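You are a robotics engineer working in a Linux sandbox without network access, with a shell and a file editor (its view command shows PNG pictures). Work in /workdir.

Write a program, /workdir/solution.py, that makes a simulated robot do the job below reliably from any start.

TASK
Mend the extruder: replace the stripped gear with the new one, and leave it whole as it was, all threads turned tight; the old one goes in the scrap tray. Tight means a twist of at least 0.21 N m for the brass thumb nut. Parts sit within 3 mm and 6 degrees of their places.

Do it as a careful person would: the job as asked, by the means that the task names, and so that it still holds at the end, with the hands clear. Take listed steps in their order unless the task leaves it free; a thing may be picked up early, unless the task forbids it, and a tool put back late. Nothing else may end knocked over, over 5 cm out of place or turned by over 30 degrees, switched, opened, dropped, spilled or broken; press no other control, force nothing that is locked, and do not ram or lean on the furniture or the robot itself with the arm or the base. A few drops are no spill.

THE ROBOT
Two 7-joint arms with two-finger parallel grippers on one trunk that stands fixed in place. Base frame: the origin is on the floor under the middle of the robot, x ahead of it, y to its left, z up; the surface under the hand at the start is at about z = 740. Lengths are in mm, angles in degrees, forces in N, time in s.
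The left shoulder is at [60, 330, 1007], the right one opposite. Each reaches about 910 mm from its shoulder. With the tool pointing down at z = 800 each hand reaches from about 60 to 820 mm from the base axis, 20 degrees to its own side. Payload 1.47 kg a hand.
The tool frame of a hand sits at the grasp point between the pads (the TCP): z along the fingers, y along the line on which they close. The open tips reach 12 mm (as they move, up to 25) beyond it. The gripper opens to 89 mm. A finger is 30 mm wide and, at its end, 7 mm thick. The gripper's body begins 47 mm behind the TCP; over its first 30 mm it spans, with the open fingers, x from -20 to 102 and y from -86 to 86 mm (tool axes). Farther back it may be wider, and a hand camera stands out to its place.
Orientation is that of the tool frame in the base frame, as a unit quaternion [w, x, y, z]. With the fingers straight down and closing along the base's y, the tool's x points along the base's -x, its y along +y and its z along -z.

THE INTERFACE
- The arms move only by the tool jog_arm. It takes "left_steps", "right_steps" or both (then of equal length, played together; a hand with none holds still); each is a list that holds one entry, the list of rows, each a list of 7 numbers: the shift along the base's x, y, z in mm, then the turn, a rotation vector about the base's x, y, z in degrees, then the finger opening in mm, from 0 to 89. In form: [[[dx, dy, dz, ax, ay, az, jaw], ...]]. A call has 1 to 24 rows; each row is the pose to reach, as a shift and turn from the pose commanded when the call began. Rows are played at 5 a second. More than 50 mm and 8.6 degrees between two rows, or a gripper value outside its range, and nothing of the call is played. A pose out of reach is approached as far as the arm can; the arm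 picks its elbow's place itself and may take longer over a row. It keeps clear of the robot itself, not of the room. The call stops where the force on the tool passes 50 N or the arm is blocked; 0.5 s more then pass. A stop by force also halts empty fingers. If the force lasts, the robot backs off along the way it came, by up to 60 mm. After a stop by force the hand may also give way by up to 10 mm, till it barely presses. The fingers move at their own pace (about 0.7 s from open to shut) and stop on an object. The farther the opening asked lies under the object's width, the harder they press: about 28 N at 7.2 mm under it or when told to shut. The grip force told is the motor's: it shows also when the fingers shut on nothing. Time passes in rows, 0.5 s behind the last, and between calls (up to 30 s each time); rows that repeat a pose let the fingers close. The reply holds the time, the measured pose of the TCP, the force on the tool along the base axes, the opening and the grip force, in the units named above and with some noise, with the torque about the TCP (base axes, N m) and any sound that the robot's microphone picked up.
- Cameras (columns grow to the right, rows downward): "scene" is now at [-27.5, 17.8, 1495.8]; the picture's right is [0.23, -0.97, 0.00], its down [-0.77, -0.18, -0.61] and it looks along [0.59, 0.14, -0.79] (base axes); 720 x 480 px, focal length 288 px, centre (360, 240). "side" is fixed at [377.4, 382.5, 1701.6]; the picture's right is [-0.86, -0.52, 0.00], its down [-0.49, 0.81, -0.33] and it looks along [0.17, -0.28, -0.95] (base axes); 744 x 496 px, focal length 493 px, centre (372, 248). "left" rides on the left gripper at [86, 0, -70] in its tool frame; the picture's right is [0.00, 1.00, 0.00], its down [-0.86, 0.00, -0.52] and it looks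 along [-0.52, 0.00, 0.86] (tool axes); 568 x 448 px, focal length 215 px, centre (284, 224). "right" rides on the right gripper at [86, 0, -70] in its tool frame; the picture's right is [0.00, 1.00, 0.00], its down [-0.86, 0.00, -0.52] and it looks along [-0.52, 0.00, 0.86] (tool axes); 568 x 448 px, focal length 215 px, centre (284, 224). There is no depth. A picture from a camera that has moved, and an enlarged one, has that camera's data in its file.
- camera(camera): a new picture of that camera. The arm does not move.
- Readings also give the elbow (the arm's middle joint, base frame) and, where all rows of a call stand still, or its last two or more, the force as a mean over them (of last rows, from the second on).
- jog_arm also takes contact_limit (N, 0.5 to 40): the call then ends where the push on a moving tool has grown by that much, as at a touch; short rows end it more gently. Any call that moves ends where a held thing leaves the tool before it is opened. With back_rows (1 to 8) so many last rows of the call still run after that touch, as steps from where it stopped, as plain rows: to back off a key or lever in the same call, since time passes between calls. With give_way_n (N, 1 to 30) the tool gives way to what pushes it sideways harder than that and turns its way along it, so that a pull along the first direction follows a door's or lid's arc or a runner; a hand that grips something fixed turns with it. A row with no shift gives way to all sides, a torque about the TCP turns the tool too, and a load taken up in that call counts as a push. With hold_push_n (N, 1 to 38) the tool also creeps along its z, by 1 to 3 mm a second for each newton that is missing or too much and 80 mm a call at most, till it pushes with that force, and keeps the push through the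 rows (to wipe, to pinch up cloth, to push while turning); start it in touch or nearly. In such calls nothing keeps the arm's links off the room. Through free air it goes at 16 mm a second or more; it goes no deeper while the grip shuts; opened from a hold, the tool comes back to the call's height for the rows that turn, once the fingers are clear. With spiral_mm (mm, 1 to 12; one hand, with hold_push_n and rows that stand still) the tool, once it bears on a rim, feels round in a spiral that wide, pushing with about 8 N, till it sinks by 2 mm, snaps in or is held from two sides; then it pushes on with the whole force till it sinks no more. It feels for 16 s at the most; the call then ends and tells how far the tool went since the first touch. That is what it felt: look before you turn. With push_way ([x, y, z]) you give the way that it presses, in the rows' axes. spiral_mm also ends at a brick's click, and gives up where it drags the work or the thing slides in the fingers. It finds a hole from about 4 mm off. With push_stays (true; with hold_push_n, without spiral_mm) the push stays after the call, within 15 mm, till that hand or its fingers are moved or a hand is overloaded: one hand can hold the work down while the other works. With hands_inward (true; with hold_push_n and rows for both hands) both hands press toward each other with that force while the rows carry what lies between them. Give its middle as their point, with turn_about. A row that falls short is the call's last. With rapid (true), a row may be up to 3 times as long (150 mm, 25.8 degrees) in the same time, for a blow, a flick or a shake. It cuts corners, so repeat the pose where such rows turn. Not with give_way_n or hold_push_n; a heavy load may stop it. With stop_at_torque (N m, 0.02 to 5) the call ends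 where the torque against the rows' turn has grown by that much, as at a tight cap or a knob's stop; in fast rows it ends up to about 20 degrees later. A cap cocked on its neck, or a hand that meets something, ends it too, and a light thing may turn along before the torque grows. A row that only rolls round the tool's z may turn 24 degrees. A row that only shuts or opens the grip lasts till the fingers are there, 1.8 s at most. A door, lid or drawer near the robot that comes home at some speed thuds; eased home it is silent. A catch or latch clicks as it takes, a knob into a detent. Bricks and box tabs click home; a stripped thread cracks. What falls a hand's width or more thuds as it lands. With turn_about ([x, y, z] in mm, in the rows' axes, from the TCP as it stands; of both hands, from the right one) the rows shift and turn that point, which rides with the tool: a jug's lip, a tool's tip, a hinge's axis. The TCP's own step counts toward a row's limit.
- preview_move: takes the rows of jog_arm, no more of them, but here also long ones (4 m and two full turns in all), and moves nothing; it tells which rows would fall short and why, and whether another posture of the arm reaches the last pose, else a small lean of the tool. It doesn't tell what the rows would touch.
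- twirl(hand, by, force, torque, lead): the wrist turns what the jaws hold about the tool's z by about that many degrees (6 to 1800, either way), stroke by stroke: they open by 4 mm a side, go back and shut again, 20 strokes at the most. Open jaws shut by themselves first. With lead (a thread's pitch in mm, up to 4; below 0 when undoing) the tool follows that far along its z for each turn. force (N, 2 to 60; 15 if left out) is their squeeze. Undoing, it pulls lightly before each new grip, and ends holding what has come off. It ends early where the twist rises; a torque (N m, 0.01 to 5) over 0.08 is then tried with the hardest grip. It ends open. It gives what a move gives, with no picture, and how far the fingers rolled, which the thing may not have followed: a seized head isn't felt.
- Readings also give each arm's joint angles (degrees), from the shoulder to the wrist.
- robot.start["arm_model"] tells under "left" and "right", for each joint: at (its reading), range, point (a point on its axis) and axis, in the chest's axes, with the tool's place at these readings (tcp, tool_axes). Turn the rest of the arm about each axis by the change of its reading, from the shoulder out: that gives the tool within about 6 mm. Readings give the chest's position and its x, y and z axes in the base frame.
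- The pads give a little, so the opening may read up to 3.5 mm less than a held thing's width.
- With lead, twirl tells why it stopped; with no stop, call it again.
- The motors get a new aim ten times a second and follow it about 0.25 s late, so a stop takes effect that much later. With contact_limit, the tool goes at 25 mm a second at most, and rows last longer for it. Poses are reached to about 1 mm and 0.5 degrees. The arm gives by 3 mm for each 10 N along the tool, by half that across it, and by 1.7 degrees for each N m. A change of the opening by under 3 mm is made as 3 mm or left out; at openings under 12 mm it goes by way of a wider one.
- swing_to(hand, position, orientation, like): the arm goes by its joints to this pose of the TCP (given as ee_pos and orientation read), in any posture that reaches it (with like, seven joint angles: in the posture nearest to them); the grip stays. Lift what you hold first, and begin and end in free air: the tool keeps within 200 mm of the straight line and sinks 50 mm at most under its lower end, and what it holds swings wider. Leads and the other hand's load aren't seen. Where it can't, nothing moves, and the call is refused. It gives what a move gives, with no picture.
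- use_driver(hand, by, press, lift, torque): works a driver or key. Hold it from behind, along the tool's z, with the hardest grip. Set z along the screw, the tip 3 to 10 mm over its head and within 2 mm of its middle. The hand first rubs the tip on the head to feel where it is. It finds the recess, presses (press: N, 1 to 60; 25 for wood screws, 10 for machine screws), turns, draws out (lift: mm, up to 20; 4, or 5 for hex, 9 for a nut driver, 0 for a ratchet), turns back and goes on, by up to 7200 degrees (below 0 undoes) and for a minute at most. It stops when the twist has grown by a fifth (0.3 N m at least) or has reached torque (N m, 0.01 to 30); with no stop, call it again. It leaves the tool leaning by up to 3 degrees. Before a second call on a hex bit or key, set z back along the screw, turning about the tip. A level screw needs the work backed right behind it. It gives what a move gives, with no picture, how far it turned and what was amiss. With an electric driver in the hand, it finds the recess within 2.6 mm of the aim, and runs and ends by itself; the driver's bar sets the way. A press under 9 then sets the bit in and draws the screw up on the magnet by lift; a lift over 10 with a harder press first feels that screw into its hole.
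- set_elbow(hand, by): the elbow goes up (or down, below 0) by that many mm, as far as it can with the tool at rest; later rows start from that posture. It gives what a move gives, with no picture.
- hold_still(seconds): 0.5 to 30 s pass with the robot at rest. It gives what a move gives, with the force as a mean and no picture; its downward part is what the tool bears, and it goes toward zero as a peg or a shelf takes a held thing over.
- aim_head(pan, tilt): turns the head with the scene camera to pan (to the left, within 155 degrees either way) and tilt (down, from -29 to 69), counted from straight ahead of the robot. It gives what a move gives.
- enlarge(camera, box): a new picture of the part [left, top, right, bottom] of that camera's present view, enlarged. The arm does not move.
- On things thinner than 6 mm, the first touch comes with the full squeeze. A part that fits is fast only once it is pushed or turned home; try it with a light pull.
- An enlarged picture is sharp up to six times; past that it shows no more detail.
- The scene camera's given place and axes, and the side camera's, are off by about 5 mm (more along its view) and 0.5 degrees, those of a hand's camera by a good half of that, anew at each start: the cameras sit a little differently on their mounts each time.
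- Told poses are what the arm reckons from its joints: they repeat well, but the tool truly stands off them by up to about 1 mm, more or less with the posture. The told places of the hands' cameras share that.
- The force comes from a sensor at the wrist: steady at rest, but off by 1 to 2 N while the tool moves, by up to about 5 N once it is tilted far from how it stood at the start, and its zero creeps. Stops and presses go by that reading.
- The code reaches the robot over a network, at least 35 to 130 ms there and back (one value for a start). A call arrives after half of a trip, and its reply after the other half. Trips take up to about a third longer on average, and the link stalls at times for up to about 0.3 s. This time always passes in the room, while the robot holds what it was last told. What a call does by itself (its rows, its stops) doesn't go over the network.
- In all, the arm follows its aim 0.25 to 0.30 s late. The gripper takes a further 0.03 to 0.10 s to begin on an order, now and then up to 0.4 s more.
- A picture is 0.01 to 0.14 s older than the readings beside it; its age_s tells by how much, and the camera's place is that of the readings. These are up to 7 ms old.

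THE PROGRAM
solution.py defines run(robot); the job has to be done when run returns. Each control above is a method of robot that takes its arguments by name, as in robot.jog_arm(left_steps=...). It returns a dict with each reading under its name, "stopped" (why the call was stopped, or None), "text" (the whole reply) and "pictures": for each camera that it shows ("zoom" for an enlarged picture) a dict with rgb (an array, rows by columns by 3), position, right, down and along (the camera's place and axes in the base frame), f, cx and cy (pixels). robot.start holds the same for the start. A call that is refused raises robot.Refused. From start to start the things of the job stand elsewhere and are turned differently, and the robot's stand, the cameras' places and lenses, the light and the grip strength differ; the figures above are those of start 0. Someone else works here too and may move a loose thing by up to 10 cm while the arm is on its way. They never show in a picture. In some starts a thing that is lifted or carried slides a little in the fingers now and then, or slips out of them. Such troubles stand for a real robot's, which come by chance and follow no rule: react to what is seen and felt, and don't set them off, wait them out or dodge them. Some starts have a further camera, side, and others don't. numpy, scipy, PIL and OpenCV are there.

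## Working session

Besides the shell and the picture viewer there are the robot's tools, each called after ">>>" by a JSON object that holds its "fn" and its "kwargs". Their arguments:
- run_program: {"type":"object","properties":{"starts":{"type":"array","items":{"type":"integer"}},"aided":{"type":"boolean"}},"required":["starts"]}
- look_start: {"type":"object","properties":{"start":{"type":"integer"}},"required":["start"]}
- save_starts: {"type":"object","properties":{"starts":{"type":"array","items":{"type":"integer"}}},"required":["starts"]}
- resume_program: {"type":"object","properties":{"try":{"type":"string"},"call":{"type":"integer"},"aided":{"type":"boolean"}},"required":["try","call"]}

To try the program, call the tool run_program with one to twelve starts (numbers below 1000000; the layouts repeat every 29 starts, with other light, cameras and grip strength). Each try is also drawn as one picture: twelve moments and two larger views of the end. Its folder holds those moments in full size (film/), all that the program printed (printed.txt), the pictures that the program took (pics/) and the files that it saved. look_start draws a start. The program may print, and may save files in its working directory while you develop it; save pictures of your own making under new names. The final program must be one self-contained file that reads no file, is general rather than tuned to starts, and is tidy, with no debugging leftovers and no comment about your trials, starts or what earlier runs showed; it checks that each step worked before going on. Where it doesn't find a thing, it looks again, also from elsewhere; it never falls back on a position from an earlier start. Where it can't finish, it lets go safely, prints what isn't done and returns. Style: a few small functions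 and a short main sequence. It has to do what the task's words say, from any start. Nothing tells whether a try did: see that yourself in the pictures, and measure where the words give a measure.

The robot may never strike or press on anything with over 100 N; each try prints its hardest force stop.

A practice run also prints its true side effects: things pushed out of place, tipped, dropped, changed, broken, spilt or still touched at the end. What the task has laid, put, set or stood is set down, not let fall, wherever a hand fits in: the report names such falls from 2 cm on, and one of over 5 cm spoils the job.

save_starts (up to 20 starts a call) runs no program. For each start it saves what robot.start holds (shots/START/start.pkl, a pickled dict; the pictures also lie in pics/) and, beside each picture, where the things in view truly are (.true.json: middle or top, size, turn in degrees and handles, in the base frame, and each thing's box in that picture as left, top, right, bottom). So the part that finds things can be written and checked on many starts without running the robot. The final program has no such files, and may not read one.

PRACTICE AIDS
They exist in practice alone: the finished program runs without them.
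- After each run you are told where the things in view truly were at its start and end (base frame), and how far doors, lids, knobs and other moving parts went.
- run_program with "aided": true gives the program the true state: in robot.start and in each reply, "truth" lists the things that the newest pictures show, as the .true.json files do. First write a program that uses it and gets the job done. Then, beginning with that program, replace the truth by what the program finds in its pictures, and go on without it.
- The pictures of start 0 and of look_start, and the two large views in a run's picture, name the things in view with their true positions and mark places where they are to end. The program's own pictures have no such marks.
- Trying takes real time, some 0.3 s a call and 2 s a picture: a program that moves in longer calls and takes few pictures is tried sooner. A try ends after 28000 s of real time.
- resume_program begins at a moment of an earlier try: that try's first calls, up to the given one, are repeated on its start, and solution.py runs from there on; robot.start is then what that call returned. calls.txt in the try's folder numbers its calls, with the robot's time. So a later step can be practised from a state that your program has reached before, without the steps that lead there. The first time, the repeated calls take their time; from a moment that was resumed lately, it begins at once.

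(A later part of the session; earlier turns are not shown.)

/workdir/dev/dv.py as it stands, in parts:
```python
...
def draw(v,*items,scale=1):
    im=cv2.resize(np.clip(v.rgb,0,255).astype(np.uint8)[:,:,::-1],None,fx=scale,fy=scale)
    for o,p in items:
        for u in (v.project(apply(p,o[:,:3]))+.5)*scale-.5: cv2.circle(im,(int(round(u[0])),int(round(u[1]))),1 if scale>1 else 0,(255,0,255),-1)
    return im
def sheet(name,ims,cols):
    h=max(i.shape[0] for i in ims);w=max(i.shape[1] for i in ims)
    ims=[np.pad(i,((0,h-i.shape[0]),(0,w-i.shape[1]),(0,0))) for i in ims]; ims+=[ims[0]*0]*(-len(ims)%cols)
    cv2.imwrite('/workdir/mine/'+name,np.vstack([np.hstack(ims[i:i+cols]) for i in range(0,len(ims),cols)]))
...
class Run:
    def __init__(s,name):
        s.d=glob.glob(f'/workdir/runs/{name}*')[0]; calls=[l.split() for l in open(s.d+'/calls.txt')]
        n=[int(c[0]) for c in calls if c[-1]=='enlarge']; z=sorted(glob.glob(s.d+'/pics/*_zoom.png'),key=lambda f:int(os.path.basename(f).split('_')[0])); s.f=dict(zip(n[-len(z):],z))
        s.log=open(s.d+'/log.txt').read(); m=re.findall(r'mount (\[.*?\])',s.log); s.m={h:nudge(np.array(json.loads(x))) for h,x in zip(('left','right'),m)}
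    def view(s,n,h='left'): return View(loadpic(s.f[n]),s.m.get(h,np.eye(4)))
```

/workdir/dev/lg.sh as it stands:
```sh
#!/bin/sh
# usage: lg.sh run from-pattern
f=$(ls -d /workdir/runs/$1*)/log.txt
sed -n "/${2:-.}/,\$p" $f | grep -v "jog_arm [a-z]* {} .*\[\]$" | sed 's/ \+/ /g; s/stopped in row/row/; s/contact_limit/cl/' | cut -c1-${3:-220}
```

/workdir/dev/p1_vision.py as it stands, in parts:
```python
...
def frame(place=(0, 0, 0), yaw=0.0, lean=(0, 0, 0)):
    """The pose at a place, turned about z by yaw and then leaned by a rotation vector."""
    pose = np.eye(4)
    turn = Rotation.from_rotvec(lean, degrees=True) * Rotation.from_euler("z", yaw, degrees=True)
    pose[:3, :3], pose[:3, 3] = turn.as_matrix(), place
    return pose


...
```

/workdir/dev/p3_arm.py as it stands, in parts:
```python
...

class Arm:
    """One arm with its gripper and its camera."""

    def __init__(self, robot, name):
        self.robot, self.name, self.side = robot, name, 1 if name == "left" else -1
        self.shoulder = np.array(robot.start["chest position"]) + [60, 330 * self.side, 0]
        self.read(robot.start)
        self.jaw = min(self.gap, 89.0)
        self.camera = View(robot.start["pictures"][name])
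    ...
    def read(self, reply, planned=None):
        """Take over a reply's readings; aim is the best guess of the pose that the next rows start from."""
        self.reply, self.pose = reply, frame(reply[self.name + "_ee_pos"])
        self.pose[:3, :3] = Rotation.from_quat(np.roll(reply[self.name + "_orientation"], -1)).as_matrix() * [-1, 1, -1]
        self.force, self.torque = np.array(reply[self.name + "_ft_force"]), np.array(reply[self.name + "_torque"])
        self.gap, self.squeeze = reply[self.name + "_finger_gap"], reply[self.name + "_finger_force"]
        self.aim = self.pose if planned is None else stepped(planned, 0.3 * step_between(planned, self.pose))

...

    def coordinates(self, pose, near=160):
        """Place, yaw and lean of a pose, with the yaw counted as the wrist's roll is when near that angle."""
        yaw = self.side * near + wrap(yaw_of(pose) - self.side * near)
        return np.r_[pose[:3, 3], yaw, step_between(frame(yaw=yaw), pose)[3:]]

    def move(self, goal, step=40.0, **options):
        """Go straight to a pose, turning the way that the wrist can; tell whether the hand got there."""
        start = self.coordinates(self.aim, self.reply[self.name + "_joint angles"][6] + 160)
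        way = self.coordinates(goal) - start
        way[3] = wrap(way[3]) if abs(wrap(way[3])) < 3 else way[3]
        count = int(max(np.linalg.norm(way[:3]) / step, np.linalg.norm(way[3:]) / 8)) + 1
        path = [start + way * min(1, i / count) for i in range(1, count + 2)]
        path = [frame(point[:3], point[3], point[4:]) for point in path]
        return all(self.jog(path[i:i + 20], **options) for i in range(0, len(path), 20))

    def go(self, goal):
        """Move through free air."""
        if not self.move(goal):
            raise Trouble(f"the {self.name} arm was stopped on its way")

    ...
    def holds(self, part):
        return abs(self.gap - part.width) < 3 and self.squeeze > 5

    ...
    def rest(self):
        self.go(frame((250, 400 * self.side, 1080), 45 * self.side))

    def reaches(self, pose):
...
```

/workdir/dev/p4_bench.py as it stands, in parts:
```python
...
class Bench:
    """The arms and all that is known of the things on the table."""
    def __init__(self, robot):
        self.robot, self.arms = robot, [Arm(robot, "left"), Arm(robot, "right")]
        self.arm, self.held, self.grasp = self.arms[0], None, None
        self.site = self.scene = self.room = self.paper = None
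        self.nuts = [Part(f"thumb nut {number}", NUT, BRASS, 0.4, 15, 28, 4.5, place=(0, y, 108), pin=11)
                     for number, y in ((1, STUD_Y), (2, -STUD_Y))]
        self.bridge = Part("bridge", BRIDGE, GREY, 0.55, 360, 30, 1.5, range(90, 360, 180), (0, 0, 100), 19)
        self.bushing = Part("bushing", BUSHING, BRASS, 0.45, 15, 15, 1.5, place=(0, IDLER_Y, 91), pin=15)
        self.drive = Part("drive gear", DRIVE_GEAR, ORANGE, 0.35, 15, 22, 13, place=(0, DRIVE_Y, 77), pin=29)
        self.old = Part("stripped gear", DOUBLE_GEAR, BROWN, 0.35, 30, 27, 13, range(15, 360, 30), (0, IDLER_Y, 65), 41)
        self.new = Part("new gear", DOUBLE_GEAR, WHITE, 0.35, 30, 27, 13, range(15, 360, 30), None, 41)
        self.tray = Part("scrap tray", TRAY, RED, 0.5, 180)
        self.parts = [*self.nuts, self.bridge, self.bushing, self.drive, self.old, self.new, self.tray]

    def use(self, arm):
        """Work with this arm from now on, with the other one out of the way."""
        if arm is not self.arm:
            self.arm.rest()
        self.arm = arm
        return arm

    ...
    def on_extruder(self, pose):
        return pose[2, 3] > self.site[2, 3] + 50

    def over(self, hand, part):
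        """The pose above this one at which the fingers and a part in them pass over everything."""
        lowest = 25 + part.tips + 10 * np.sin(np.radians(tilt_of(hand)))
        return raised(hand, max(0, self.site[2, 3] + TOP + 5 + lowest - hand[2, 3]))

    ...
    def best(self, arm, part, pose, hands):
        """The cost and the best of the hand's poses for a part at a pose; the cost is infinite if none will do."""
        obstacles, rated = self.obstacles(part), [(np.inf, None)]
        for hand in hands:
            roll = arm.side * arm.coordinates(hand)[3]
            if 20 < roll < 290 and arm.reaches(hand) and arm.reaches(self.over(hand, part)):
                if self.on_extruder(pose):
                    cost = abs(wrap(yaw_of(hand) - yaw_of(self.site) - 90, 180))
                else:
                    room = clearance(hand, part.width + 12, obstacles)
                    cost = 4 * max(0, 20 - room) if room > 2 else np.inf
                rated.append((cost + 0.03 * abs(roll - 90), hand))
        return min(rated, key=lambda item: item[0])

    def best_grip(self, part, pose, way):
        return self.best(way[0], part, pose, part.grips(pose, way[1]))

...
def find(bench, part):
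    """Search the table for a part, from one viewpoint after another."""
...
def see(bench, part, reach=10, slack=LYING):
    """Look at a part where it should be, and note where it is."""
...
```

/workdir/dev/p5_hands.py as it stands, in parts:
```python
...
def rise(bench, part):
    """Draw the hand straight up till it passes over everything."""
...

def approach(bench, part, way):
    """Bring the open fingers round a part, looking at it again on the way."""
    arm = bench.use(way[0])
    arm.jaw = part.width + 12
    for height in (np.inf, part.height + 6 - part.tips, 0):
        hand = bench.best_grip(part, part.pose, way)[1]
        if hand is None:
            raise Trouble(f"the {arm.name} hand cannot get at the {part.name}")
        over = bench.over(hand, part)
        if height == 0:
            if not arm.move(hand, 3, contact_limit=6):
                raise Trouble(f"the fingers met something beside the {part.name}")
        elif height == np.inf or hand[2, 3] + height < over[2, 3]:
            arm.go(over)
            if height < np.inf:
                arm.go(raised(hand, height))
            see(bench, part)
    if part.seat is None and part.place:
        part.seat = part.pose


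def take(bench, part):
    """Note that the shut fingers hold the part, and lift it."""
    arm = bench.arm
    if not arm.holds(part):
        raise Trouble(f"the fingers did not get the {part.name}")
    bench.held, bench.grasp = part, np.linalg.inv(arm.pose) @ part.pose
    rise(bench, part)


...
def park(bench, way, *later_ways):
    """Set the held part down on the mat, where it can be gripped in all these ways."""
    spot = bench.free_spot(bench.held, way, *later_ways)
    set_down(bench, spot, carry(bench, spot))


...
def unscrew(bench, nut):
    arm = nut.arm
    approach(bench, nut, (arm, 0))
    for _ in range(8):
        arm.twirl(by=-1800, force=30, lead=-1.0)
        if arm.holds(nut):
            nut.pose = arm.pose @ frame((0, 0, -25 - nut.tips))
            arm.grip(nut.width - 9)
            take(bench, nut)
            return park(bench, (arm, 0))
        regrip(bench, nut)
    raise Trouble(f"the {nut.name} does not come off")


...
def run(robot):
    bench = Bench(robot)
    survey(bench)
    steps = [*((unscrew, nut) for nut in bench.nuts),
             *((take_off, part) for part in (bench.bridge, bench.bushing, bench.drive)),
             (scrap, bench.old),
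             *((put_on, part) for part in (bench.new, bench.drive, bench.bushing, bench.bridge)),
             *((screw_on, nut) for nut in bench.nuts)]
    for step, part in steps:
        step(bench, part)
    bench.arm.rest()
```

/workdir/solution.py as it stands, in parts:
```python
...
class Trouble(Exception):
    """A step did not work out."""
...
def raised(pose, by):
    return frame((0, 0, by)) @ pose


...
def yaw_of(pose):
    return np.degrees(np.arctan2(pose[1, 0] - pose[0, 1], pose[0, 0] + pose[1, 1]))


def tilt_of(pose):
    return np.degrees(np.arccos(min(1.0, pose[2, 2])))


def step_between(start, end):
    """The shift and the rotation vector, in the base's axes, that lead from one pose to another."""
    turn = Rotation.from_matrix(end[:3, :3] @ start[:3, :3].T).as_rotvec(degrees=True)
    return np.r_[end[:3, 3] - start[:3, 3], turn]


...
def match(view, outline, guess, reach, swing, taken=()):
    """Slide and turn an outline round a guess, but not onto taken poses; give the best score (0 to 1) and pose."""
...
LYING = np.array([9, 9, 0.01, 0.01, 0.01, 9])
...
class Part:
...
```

>>> {"fn": "run_program", "kwargs": {"starts": [11,1]}}

```text
start 11: the program ran to its end; ended at 71 s after 22 calls; force stops 0; side effects: none; picture: runs/019_start11/film.png
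truly, at the start (base frame, mm): new gear middle [806.0, -3.0, 753.0], turned 102.0 degrees; large drive gear middle [683.0, 59.0, 828.0], turned -90.0 degrees; gear bridge middle [683.0, 90.0, 844.0], turned -90.0 degrees; brass thumb nut middle [683.0, 163.0, 855.0], turned -90.0 degrees; brass thumb nut middle [683.0, 17.0, 855.0], turned -90.0 degrees; stripped gear middle [683.0, 96.0, 818.0], turned -90.0 degrees; scrap tray top [738.0, -135.0, 744.0], turned -90.0 degrees
truly, at the end (base frame, mm): new gear middle [806.0, -3.0, 753.0], turned 102.0 degrees; large drive gear middle [683.0, 59.0, 828.0], turned -90.0 degrees; gear bridge middle [683.0, 90.0, 844.0], turned -90.0 degrees; brass thumb nut middle [683.0, 163.0, 855.0], turned -90.0 degrees; brass thumb nut middle [683.0, 17.0, 855.0], turned -90.0 degrees; stripped gear middle [683.0, 96.0, 818.0], turned -90.0 degrees; scrap tray top [738.0, -135.0, 744.0], turned -90.0 degrees
l start [  62.  -31.  -24.  119.  -12.   90. -138.] [  28.  436. 1283.] [ 352.  170. 1110.]  0
l rest [  33.  -55.  -42.  126.  -34.   99. -135.] [-104.  479. 1206.] [ 300.  521. 1079.]  3
l swing [-142.   58.  138.  125.  -36.  102. -132.] [-100.  497. 1194.] [ 300.  520. 1080.]  7
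l 90 [-121.  -17.  147.  101.   10.   65.  -67.] [ 151.  234. 1274.] [530.  61. 950.]  12
l 90 [-143.  -58.  152.   40.   24.   86.  -71.] [ 294.  186. 1121.] [683.  17. 920.]  14
l 90 [-132.  -36.  170.   74.    6.   70.  -52.] [ 210.  175. 1212.] [539. -94. 920.] OUT 17
l 270 [-116.   23.  139.  142.  -18.   56.  126.] [  56.  416. 1292.] [399. 200. 920.]  23
l 30 [-41.  17.  88. 123. -20.  58. -66.] [ 162.  349. 1286.] [400.  22. 920.] OUT 30
l 90 [-13.  46.  47.  70. -33.  76. -58.] [ 299.  348. 1183.] [683. 160. 920.]  32
l rest [ -43.  -34.    3.  129.    2.   85. -175.] [ -25.  247. 1280.] [ 300.  520. 1080.]  36
r start [  47.  -17.  -10.  114.   -3.   83. -142.] [  41. -363. 1302.] [ 378. -103. 1090.]  0
r rest [  19.  -46.  -36.  127.  -26.   93. -144.] [-103. -420. 1239.] [ 300. -520. 1080.]  39
r swing [-143.   58.  138.  126.  -36.  102. -132.] [-101. -497. 1193.] [ 299. -520. 1080.]  43
r 90 [-121.  -17.  146.  101.   11.   65.  -67.] [ 151. -234. 1274.] [531. -59. 950.]  47
r 90 [-144.  -58.  152.   39.   24.   86.  -70.] [ 295. -187. 1120.] [683. -17. 920.]  49
r 90 [-115.  -40.  146.   74.   22.   72.  -59.] [ 180. -141. 1203.] [530. 101. 920.]  51
r 270 [-105.   27.  129.  141.  -24.   59.  131.] [  72. -441. 1283.] [ 400. -200.  920.]  57
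r 30 [-32.  53.  96. 116. -54.  78. -68.] [ 282. -410. 1189.] [401.  -0. 920.]  64
r 90 [-22.  59.  71.  69. -54.  86. -50.] [ 319. -382. 1145.] [ 683. -161.  920.]  67
r rest [-119.   77.  138.  122.  -48.  120. -114.] [ -45. -588. 1111.] [ 300. -520. 1080.]  71

start 1: the program ran to its end; ended at 59 s after 20 calls; force stops 0; side effects: none; picture: runs/019_start1/film.png
truly, at the start (base frame, mm): new gear middle [443.0, 126.0, 753.0], turned 79.0 degrees; large drive gear middle [583.0, 59.0, 828.0], turned -90.0 degrees; gear bridge middle [583.0, 90.0, 844.0], turned -90.0 degrees; brass thumb nut middle [583.0, 163.0, 855.0], turned -90.0 degrees; brass thumb nut middle [583.0, 17.0, 855.0], turned -90.0 degrees; stripped gear middle [583.0, 96.0, 818.0], turned -90.0 degrees; scrap tray top [638.0, -135.0, 744.0], turned -90.0 degrees
truly, at the end (base frame, mm): new gear middle [443.0, 126.0, 753.0], turned 79.0 degrees; large drive gear middle [583.0, 59.0, 828.0], turned -90.0 degrees; gear bridge middle [583.0, 90.0, 844.0], turned -90.0 degrees; brass thumb nut middle [583.0, 163.0, 855.0], turned -90.0 degrees; brass thumb nut middle [583.0, 17.0, 855.0], turned -90.0 degrees; stripped gear middle [583.0, 96.0, 818.0], turned -90.0 degrees; scrap tray top [638.0, -135.0, 744.0], turned -90.0 degrees
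l start [  81.  -38.  -48.  126.  -27.   83. -136.] [  75.  485. 1261.] [ 408.  218. 1038.]  0
l rest [  43.  -62.  -43.  125.  -39.  106. -128.] [ -93.  519. 1179.] [ 300.  520. 1080.]  3
l swing [-143.   58.  138.  125.  -36.  102. -132.] [-100.  497. 1195.] [ 300.  520. 1080.]  8
l 90 [-122.  -17.  148.  101.   10.   65.  -67.] [ 151.  236. 1275.] [530.  59. 950.]  11
l 90 [-143.  -58.  153.   40.   23.   85.  -71.] [ 294.  186. 1123.] [683.  17. 920.]  13
l 90 [-124.  -37.  161.   75.   12.   70.  -54.] [ 196.  162. 1212.] [ 530. -100.  920.]  16
l 270 [-120.  -33.  154.   82.   15.   68.  -45.] [ 178.  167. 1226.] [521. -80. 920.] OUT 16
l 30 [-120.  -33.  154.   82.   15.   68.  -45.] [ 179.  167. 1226.] [521. -80. 920.] OUT 17
l 90 [-144.  -42.  147.   71.   22.   74.  -86.] [ 262.  218. 1195.] [683. 160. 920.]  20
l rest [-152.   52.  140.  126.  -31.   97. -138.] [-105.  457. 1220.] [ 300.  520. 1080.]  24
r start [  39.  -12.   -1.  103.   -0.   88. -142.] [  53. -336. 1305.] [ 384.  -77. 1126.]  0
r rest [  13.  -44.  -34.  127.  -22.   91. -148.] [-100. -397. 1249.] [ 300. -520. 1080.]  27
r swing [-142.   58.  138.  125.  -36.  102. -132.] [-100. -497. 1195.] [ 300. -520. 1080.]  32
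r 90 [-122.  -17.  148.  101.   10.   65.  -67.] [ 151. -235. 1274.] [530. -59. 950.]  35
r 90 [-143.  -58.  153.   41.   23.   85.  -71.] [ 292. -186. 1125.] [683. -17. 920.]  37
r 90 [-115.  -40.  146.   75.   22.   72.  -59.] [ 179. -141. 1204.] [530. 100. 920.]  39
r 270 [-105.   28.  129.  142.  -25.   59.  131.] [  72. -443. 1282.] [ 400. -200.  921.]  45
r 30 [-32.  52.  96. 116. -53.  78. -68.] [ 281. -409. 1191.] [400.  -0. 920.]  53
r 90 [-21.  58.  69.  68. -53.  85. -51.] [ 318. -378. 1148.] [ 683. -160.  920.]  55
r rest [-120.   77.  138.  122.  -48.  120. -114.] [ -47. -587. 1112.] [ 300. -520. 1080.]  59
```

```bash
cd /workdir; cat dev/p1_vision.py dev/p2_parts.py dev/p3_arm.py > solution.py; cat >> solution.py <<'EOF'

def run(robot):
    np.set_printoptions(precision=0, suppress=True, linewidth=250)
    arms = [Arm(robot, n) for n in ('right','left')]
    def J(arm,t): print(arm.name[0], t, np.array(arm.reply[arm.name+'_joint angles']), np.array(arm.reply[arm.name+'_elbow']), arm.pose[:3,3], arm.reply['text'].split('out of reach')[1][50:130] if 'out of reach' in arm.reply['text'] else '', round(arm.reply['clock']))
    def rest(arm):
        s=arm.side
        rest = frame((350, 480*s, 1060), 90*s)
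        arm.move(rest); J(arm,'rest')
        q = Rotation.from_matrix(rest[:3,:3]*[-1,1,-1]).as_quat()
        try:
            arm.read(robot.swing_to(hand=arm.name, position=rest[:3,3].tolist(), orientation=np.roll(q,1).tolist(), like=[-100,80,125,120,-55,120,-70])); J(arm,'swing')
        except robot.Refused as e: print(e)
    for arm in arms: rest(arm)
    s=1
    for p,y in (((530,60*s,950),90),((683,17*s,920),90),((530,-100*s,920),90),((400,200*s,920),270),((400,0,920),30),((683,160*s,920),90),((350,300,800),30),((330,100,800),200),((683,17*s,920),250)):
        arm.move(frame(p,y*s)); J(arm,f'{y}')
    rest(arm)
EOF
```

```text
(no output)
```

>>> {"fn": "run_program", "kwargs": {"starts": [11], "aided": true}}

```text
start 11: the program ran to its end; ended at 57 s after 19 calls; force stops 0; side effects: none; picture: runs/020_start11/film.png
truly, at the start (base frame, mm): new gear middle [806.0, -3.0, 753.0], turned 102.0 degrees; large drive gear middle [683.0, 59.0, 828.0], turned -90.0 degrees; gear bridge middle [683.0, 90.0, 844.0], turned -90.0 degrees; brass thumb nut middle [683.0, 163.0, 855.0], turned -90.0 degrees; brass thumb nut middle [683.0, 17.0, 855.0], turned -90.0 degrees; stripped gear middle [683.0, 96.0, 818.0], turned -90.0 degrees; scrap tray top [738.0, -135.0, 744.0], turned -90.0 degrees
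truly, at the end (base frame, mm): new gear middle [806.0, -3.0, 753.0], turned 102.0 degrees; large drive gear middle [683.0, 59.0, 828.0], turned -90.0 degrees; gear bridge middle [683.0, 90.0, 844.0], turned -90.0 degrees; brass thumb nut middle [683.0, 163.0, 855.0], turned -90.0 degrees; brass thumb nut middle [683.0, 17.0, 855.0], turned -90.0 degrees; stripped gear middle [683.0, 96.0, 818.0], turned -90.0 degrees; scrap tray top [738.0, -135.0, 744.0], turned -90.0 degrees
r rest [  11.  -35.  -28.  129.  -16.   83. -101.] [ -64. -379. 1273.] [ 350. -480. 1060.]  3
r swing [-108.   78.  135.  123.  -51.  117.  -60.] [   9. -606. 1106.] [ 349. -480. 1060.]  8
l rest [ 25. -40. -37. 128. -23.  86. -94.] [ -69.  425. 1258.] [ 350.  480. 1060.]  11
l swing [-108.   78.  135.  123.  -51.  118.  -60.] [  10.  607. 1105.] [ 350.  480. 1060.]  15
l 90 [-32.  53.  89.  98. -53.  84. -26.] [ 287.  409. 1183.] [531.  60. 949.]  18
l 90 [  8.  68.  69.  37. -61.  95. -48.] [ 330.  243. 1097.] [682.  16. 920.]  20
l 90 [  2.  60.  75.  72. -57.  87. -21.] [ 318.  269. 1142.] [ 530. -100.  920.]  22
l 270 [-96.  33. 122. 141. -31.  62. 136.] [  90.  472. 1267.] [400. 200. 921.]  28
l 30 [-30.  63. 100. 115. -62.  87. -63.] [ 309.  415. 1146.] [400.  -0. 920.]  36
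l 90 [-23.  65.  80.  67. -63.  91. -48.] [ 328.  389. 1124.] [683. 160. 919.]  39
l 30 [-98.  77.  99. 157. -77.  81. -91.] [  70.  618. 1083.] [350. 300. 800.]  41
l 200 [-54.  45.  92. 147. -60.  54. 104.] [ 223.  467. 1215.] [330. 100. 800.]  47
l 250 [ 10.  64.  55.  38. -48.  91. 110.] [ 326.  241. 1107.] [683.  17. 920.]  50
l rest [-103.   83.  137.  122.  -54.  123.  -56.] [  33.  617. 1082.] [ 350.  480. 1060.]  56
l swing [-108.   78.  135.  123.  -51.  118.  -60.] [  10.  607. 1105.] [ 350.  480. 1060.]  57
```

```bash
cd /tmp; cat > t1.py <<'EOF'
from dv import *
import final as F
r=Run('016_start0')
ims=[]
for n in (156,159,165,169):
    v=r.view(n,'right'); ims.append(draw(v))
sheet('z1.png',ims,2)
EOF
python t1.py; cd /workdir; grep -h "see " runs/016_start*/log.txt | awk '{k=$4" "$5; if ($3!="see") {k=$5" "$6}; print}' | sed 's/.*see //' | sed -E 's/ (0\.[0-9]+) .*/ \1/; s/nut [12]/nut/' | sort | awk '{n=$NF; $NF=""; a[$0]=a[$0]" "n} END{for(k in a) print k, a[k]}' | cut -c1-400
```

```text
thumb nut   0.00 0.00 0.00 0.05 0.05 0.05 0.06 0.06 0.06 0.06 0.06 0.07 0.23 0.46 0.78 0.80 0.81 0.82 0.82 0.83 0.83 0.83 0.83 0.84 0.84 0.84 0.84 0.84 0.85 0.85 0.85 0.85 0.85 0.86 0.86 0.86 0.86 0.86 0.86 0.86 0.87 0.87 0.87 0.87 0.87 0.87 0.87 0.87 0.87 0.87 0.88 0.88 0.88 0.88 0.88 0.88 0.88 0.88 0.88 0.89 0.89 0.89 0.89 0.89 0.89 0.89 0.89 0.89 0.89 0.90 0.90 0.90 0.90 0.90 0.90 0.90 0.90 0.9
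new gear   0.09 0.11 0.45 0.48 0.49 0.79 0.79 0.81 0.82 0.85 0.87 0.88 0.89 0.89 0.90 0.91 0.92 0.93 0.93 0.93
scrap tray   0.68 0.68 0.73 0.86 0.88 0.88 0.88 0.89 0.89
stripped gear   0.34 0.36 0.43 0.43 0.46 0.47 0.54 0.55 0.57 0.65 0.65 0.66 0.80 0.81
bridge   0.73 0.75 0.76 0.78 0.78 0.79 0.80 0.80 0.81 0.81 0.82 0.83 0.85 0.86 0.88 0.89 0.90 0.92 0.98 0.99 0.99 0.99 0.99 0.99 0.99 0.99
drive gear   0.53 0.54 0.55 0.56 0.58 0.62 0.64 0.65 0.69 0.75 0.77 0.78 0.80 0.80 0.81 0.81 0.82 0.94 0.95 0.95 0.95 0.95
bushing   0.58 0.60 0.63 0.63 0.64 0.65 0.66 0.66 0.68 0.68 0.76 0.80 0.84 0.84 0.87 0.87 0.91 0.91 0.91 0.92 0.92 0.92 0.92 0.97
```

View /workdir/mine/z1.png

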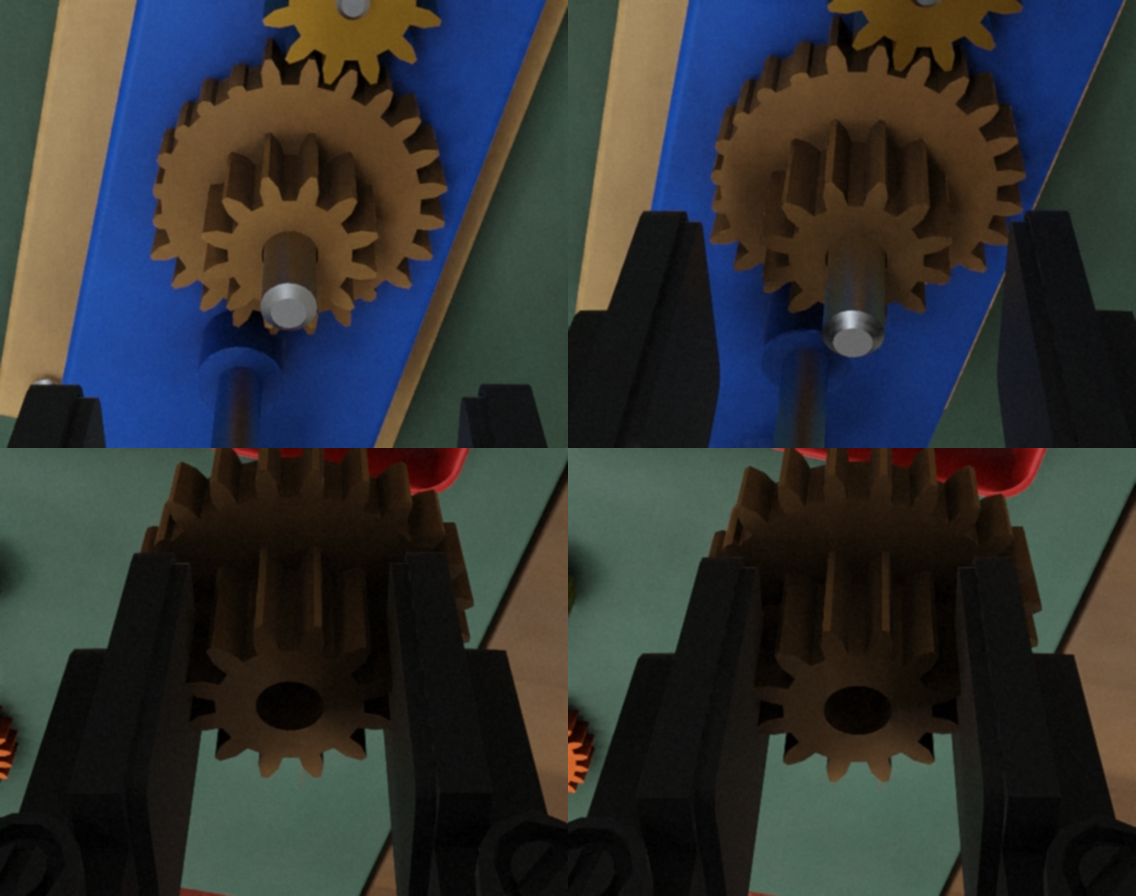

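```bash
cd /workdir; python - <<'EOF'
import re
def sub(f,a,b):
    s=open(f).read(); assert s.count(a)==1,(f,a,s.count(a)); open(f,'w').write(s.replace(a,b))
sub('dev/p3_arm.py','''        self.go(frame((250, 400 * self.side, 1080), 45 * self.side))
''','''        """Go aside, and there take up the posture with the elbow outwards."""
        pose = frame((330, 480 * self.side, 1060), 90 * self.side)
        self.move(pose)
        orientation = np.roll(Rotation.from_matrix(pose[:3, :3] * FLIP).as_quat(), 1)
        self.read(self.robot.swing_to(hand=self.name, position=pose[:3, 3].tolist(), orientation=orientation.tolist(),
                                      like=[-108, 78, 135, 123, -51, 118, -60]))
''')
sub('dev/p3_arm.py','.as_matrix() * [-1, 1, -1]','.as_matrix() * FLIP')
sub('dev/p3_arm.py','class Arm:','FLIP = (-1, 1, -1)\n\n\nclass Arm:')
sub('dev/p3_arm.py','near=160','near=135')
sub('dev/p3_arm.py','[6] + 160)','[6] + 135)')
sub('dev/p4_bench.py','20 < roll < 290','-10 < roll < 275')
s=open('dev/p4_bench.py').read().replace('ORANGE, 0.35','ORANGE, 0.3').replace('BROWN, 0.35','BROWN, 0.24').replace('WHITE, 0.35','WHITE, 0.3'); open('dev/p4_bench.py','w').write(s)
s=open('dev/p5_hands.py').read()
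a=s.index('def approach'); b=s.index('def take(')
s=s[:a]+'''def approach(bench, part, way):
    """Bring the open fingers round a part, looking at it again on the way."""
    arm = bench.use(way[0])
    arm.jaw = part.width + 12
    for looked in (False, True):
        hand = bench.best_grip(part, part.pose, way)[1]
        if hand is None:
            raise Trouble(f"the {arm.name} hand cannot get at the {part.name}")
        arm.go(bench.over(hand, part))
        if not looked:
            see(bench, part)
    grip = np.linalg.inv(part.pose) @ hand
    arm.go(raised(hand, part.height + 6 - part.tips))
    see(bench, part)
    if not arm.move(part.pose @ grip, 3, contact_limit=6):
        raise Trouble(f"the fingers met something beside the {part.name}")
    if part.seat is None and part.place:
        part.seat = part.pose


'''+s[b:]
a=s.index('def run(')
s=s[:a]+'''def recover(bench, part):
    """Get the hand empty and clear after a step went wrong, and look for the part."""
    arm = bench.arm
    if bench.held and arm.holds(part):
        rise(bench, part)
        park(bench, (arm, 0))
    bench.held = None
    arm.grip(part.width + 12)
    rise(bench, part)
    arm.rest()
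    find(bench, part)


def attempt(bench, step, part):
    for tries in range(4):
        try:
            if tries:
                recover(bench, part)
            return step(bench, part)
        except Trouble as trouble:
            last = trouble
    raise last


'''+s[a:].replace('        step(bench, part)','        attempt(bench, step, part)')
s=s.replace('''    arm = nut.arm
    approach(bench, nut, (arm, 0))
''','''    arm = nut.arm
    if not bench.on_extruder(nut.pose):
        return
    approach(bench, nut, (arm, 0))
''')
open('dev/p5_hands.py','w').write(s)
EOF
cat > dev/hooks.py <<'EOF'


# ======== dev hooks
import sys, traceback, pickle, base64, zlib
np.set_printoptions(precision=1, suppress=True, linewidth=250)
LOG = open('log.txt', 'w'); STATE = {'n': 0, 'truth': [], 't': 0, 'done': 0}; SAVED = None; EXPERIMENT = None
def log(*a): print(f"[{STATE['n']:3d} {STATE['t']:6.1f}]", *a, file=LOG, flush=True)
def p6(p): return f"{p[:3,3]} yaw {yaw_of(p):.1f} tilt {tilt_of(p):.1f}"
def truths(key): return [t for t in STATE['truth'] if 'centre' in t and key.split()[-1].replace('1', 'nut').replace('2', 'nut') in t['name']]
class Spy:
    def __init__(s, r): s.r = r; s.start = r.start; s.Refused = r.Refused
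    def __getattr__(s, name):
        def call(**k):
            try: rep = getattr(s.r, name)(**k)
            except s.r.Refused as e: log('REFUSED', name, e); raise
            STATE['n'] += 1; STATE['t'] = rep.get('clock', STATE['t'])
            if 'truth' in rep and name in ('camera', 'enlarge'): STATE['truth'] = rep['truth']
            h = k.get('hand') or next((x for x in ('left', 'right') if x + '_steps' in k), None)
            if h:
                o = {a: b for a, b in k.items() if not a.endswith('steps') and a not in ('hand', 'position', 'orientation', 'like')}
                extra = [t for t in rep['text'].split('\n') if t and not t.startswith(('left_', 'right_', 'chest', 'head', 'clock', 'left joints', 'right joints'))]
                log('  ', name, h, o, np.array(rep[h + '_ee_pos']), 'F', np.array(rep[h + '_ft_force']), 'T', rep[h + '_torque'], 'gap', rep[h + '_finger_gap'], rep[h + '_finger_force'], 'q', [round(x) for x in rep[h + '_joint angles']], [e.replace("the force on the tool changed by as much as was asked; the commanded pose now lies on the row's line, as far along as the tool got",'CONTACT')[:260] for e in extra])
            return rep
        return call
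def pack(bench):
    A = lambda a: None if a is None else bench.arms.index(a)
    return dict(n=STATE['n'], done=STATE['done'], arm=A(bench.arm), held=None if bench.held is None else bench.parts.index(bench.held), grasp=bench.grasp, site=bench.site, room=bench.room.astype(np.float16), paper=bench.paper.astype(np.float16),
        parts=[(p.pose, p.seat, A(p.arm)) for p in bench.parts], arms=[(a.camera.mount, a.camera_place, a.jaw, {k: v for k, v in a.camera.__dict__.items() if k != 'rgb'}) for a in bench.arms])
def unpack(robot, d):
    robot.start = dict(robot.start); robot.start.update({k: v for k, v in robot.hold_still(seconds=0.5).items() if k != 'pictures'})
    fake = dict(rgb=np.zeros((448, 568, 3)), f=215, cx=284, cy=224, right=[1,0,0], down=[0,1,0], along=[0,0,1], position=[0,0,0]); robot.start['pictures'] = {'left': fake, 'right': fake}
    bench = _Bench(robot); A = lambda i: None if i is None else bench.arms[i]
    bench.arm, bench.held, bench.grasp, bench.site, bench.room, bench.paper = A(d['arm']), None if d['held'] is None else bench.parts[d['held']], d['grasp'], d['site'], d['room'].astype(float), d['paper'].astype(float)
    for p, (pose, seat, a) in zip(bench.parts, d['parts']): p.pose, p.seat, p.arm = pose, seat, A(a)
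    for a, (m, cp, jaw, cam) in zip(bench.arms, d['arms']): a.camera.__dict__.update(cam); a.camera.mount, a.camera_place, a.jaw = m, cp, jaw
    STATE['n'] = d['n'] + 1
    return bench
def _wrap(name):
    f = globals()[name]
    def g(bench, *a, **k):
        if name == 'attempt' and SAVED and STATE['done'] < SAVED['done']: STATE['done'] += 1; return
        if name == 'attempt' and SAVED and SAVED.pop('trouble', 0):
            try: recover(bench, a[1])
            except Trouble: pass
        log(name, *[x.name for x in a if hasattr(x, 'name')], *[f'{x[0].name}/{x[1]}' for x in a if isinstance(x, tuple) and isinstance(x[0], Arm)])
        if name in ('attempt', 'recover'): pickle.dump(dict(pack(bench), trouble=name == 'recover'), open(f"state_{STATE['n']}.pkl", 'wb'))
        try: r = f(bench, *a, **k)
        except Trouble as e:
            if not getattr(e, 'told', 0): log('TROUBLE', name, e); print(STATE['n'], name, e); e.told = 1
            raise
        finally:
            if name == 'find' and STATE['done'] + (SAVED is not None) + len([p for p in bench.parts if p.seat is not None]):
                T = [(t['name'][:8], t['centre'], t['tilt']) for t in truths(a[0].name)]; log('  TRUE', T); print('  true', T)
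        if name == 'attempt': STATE['done'] += 1
        if name == 'calibrate': log('  mount', np.round(step_between(np.eye(4), a[0].camera.mount), 2).tolist(), 'site', p6(bench.site))
        if name == 'check_grasp': log('  grasp', bench.held.name, np.round(step_between(np.eye(4), frame(yaw=-yaw_of(bench.grasp)) @ frame(-bench.grasp[:3,3]) @ bench.grasp), 1)[3:5], p6(bench.grasp))
        if name == 'map_table': cv2.imwrite('room.png', np.clip(bench.room * 3, 0, 255).astype(np.uint8)[::-1, ::-1]); log('  paper', len(bench.paper))
        return r
    globals()[name] = g
for _n in 'attempt calibrate map_table find approach check_grasp park set_down fetch slide_on unscrew take_off scrap put_on screw_on recover tighten turn_up'.split():
    if _n in globals(): _wrap(_n)
_locate = Part.locate
def _loc(self, view, guess, reach, swing, slack=LYING, taken=()):
    pose = _locate(self, view, guess, reach, swing, slack, taken)
    sc = match(view, self.outline, pose, 0, 0)[0] if pose is not None else match(view, self.outline, guess, reach, min(swing, self.period / 2), taken)[0]
    T = truths(self.name)
    ref = guess if pose is None else pose
    t = min(T, key=lambda t: np.linalg.norm(np.array(t['centre']) - ref[:3, 3])) if T else None
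    log('  see', self.name, f'{sc:.2f}', 'NONE at ' + p6(guess) if pose is None else p6(pose) + f' moved {(pose - guess)[:3,3]}', f"| true {t['centre'][:2]} {t['foot_top_z'][0]} yaw {t['yaw']} tilt {t['tilt']}" if t else '')
    return pose
Part.locate = _loc
_run, _Bench = run, Bench
def run(robot):
    global Bench, survey
    try:
        if SAVED: Bench, survey = (lambda robot: unpack(robot, SAVED)), (lambda bench: None)
        if EXPERIMENT: EXPERIMENT(Bench(Spy(robot)))
        else: _run(Spy(robot))
        print('steps done', STATE['done'])
    except Exception as e:
        log(traceback.format_exc()); print('ENDED', repr(e) if isinstance(e, Trouble) else traceback.format_exc()[-400:])
EOF
cat > dev/resume.sh <<'EOF'
#!/bin/sh
# usage: resume.sh run call [experiment.py] -> solution.py that goes on from the saved state
cd /workdir; python - "$1" "$2" > /tmp/saved.py <<'EOP'
import sys,base64,zlib
b=base64.b64encode(zlib.compress(open(f'/workdir/runs/{sys.argv[1]}/state_{sys.argv[2]}.pkl','rb').read(),9)).decode()
print(f"SAVED = pickle.loads(zlib.decompress(base64.b64decode('{b}')))")
EOP
[ -n "$3" ] && cat $3 >> /tmp/saved.py
./build.sh /tmp/saved.py
EOF
chmod +x dev/resume.sh; sed -i 's#ls -d /workdir/runs/\$1\*#ls -d /workdir/runs/$1#' dev/lg.sh; sed -i "s#glob.glob(f'/workdir/runs/{name}\*')\[0\]#f'/workdir/runs/{name}'#" dev/dv.py /tmp/dv.py; ./build.sh
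```

```text
790 dev/final.py
```

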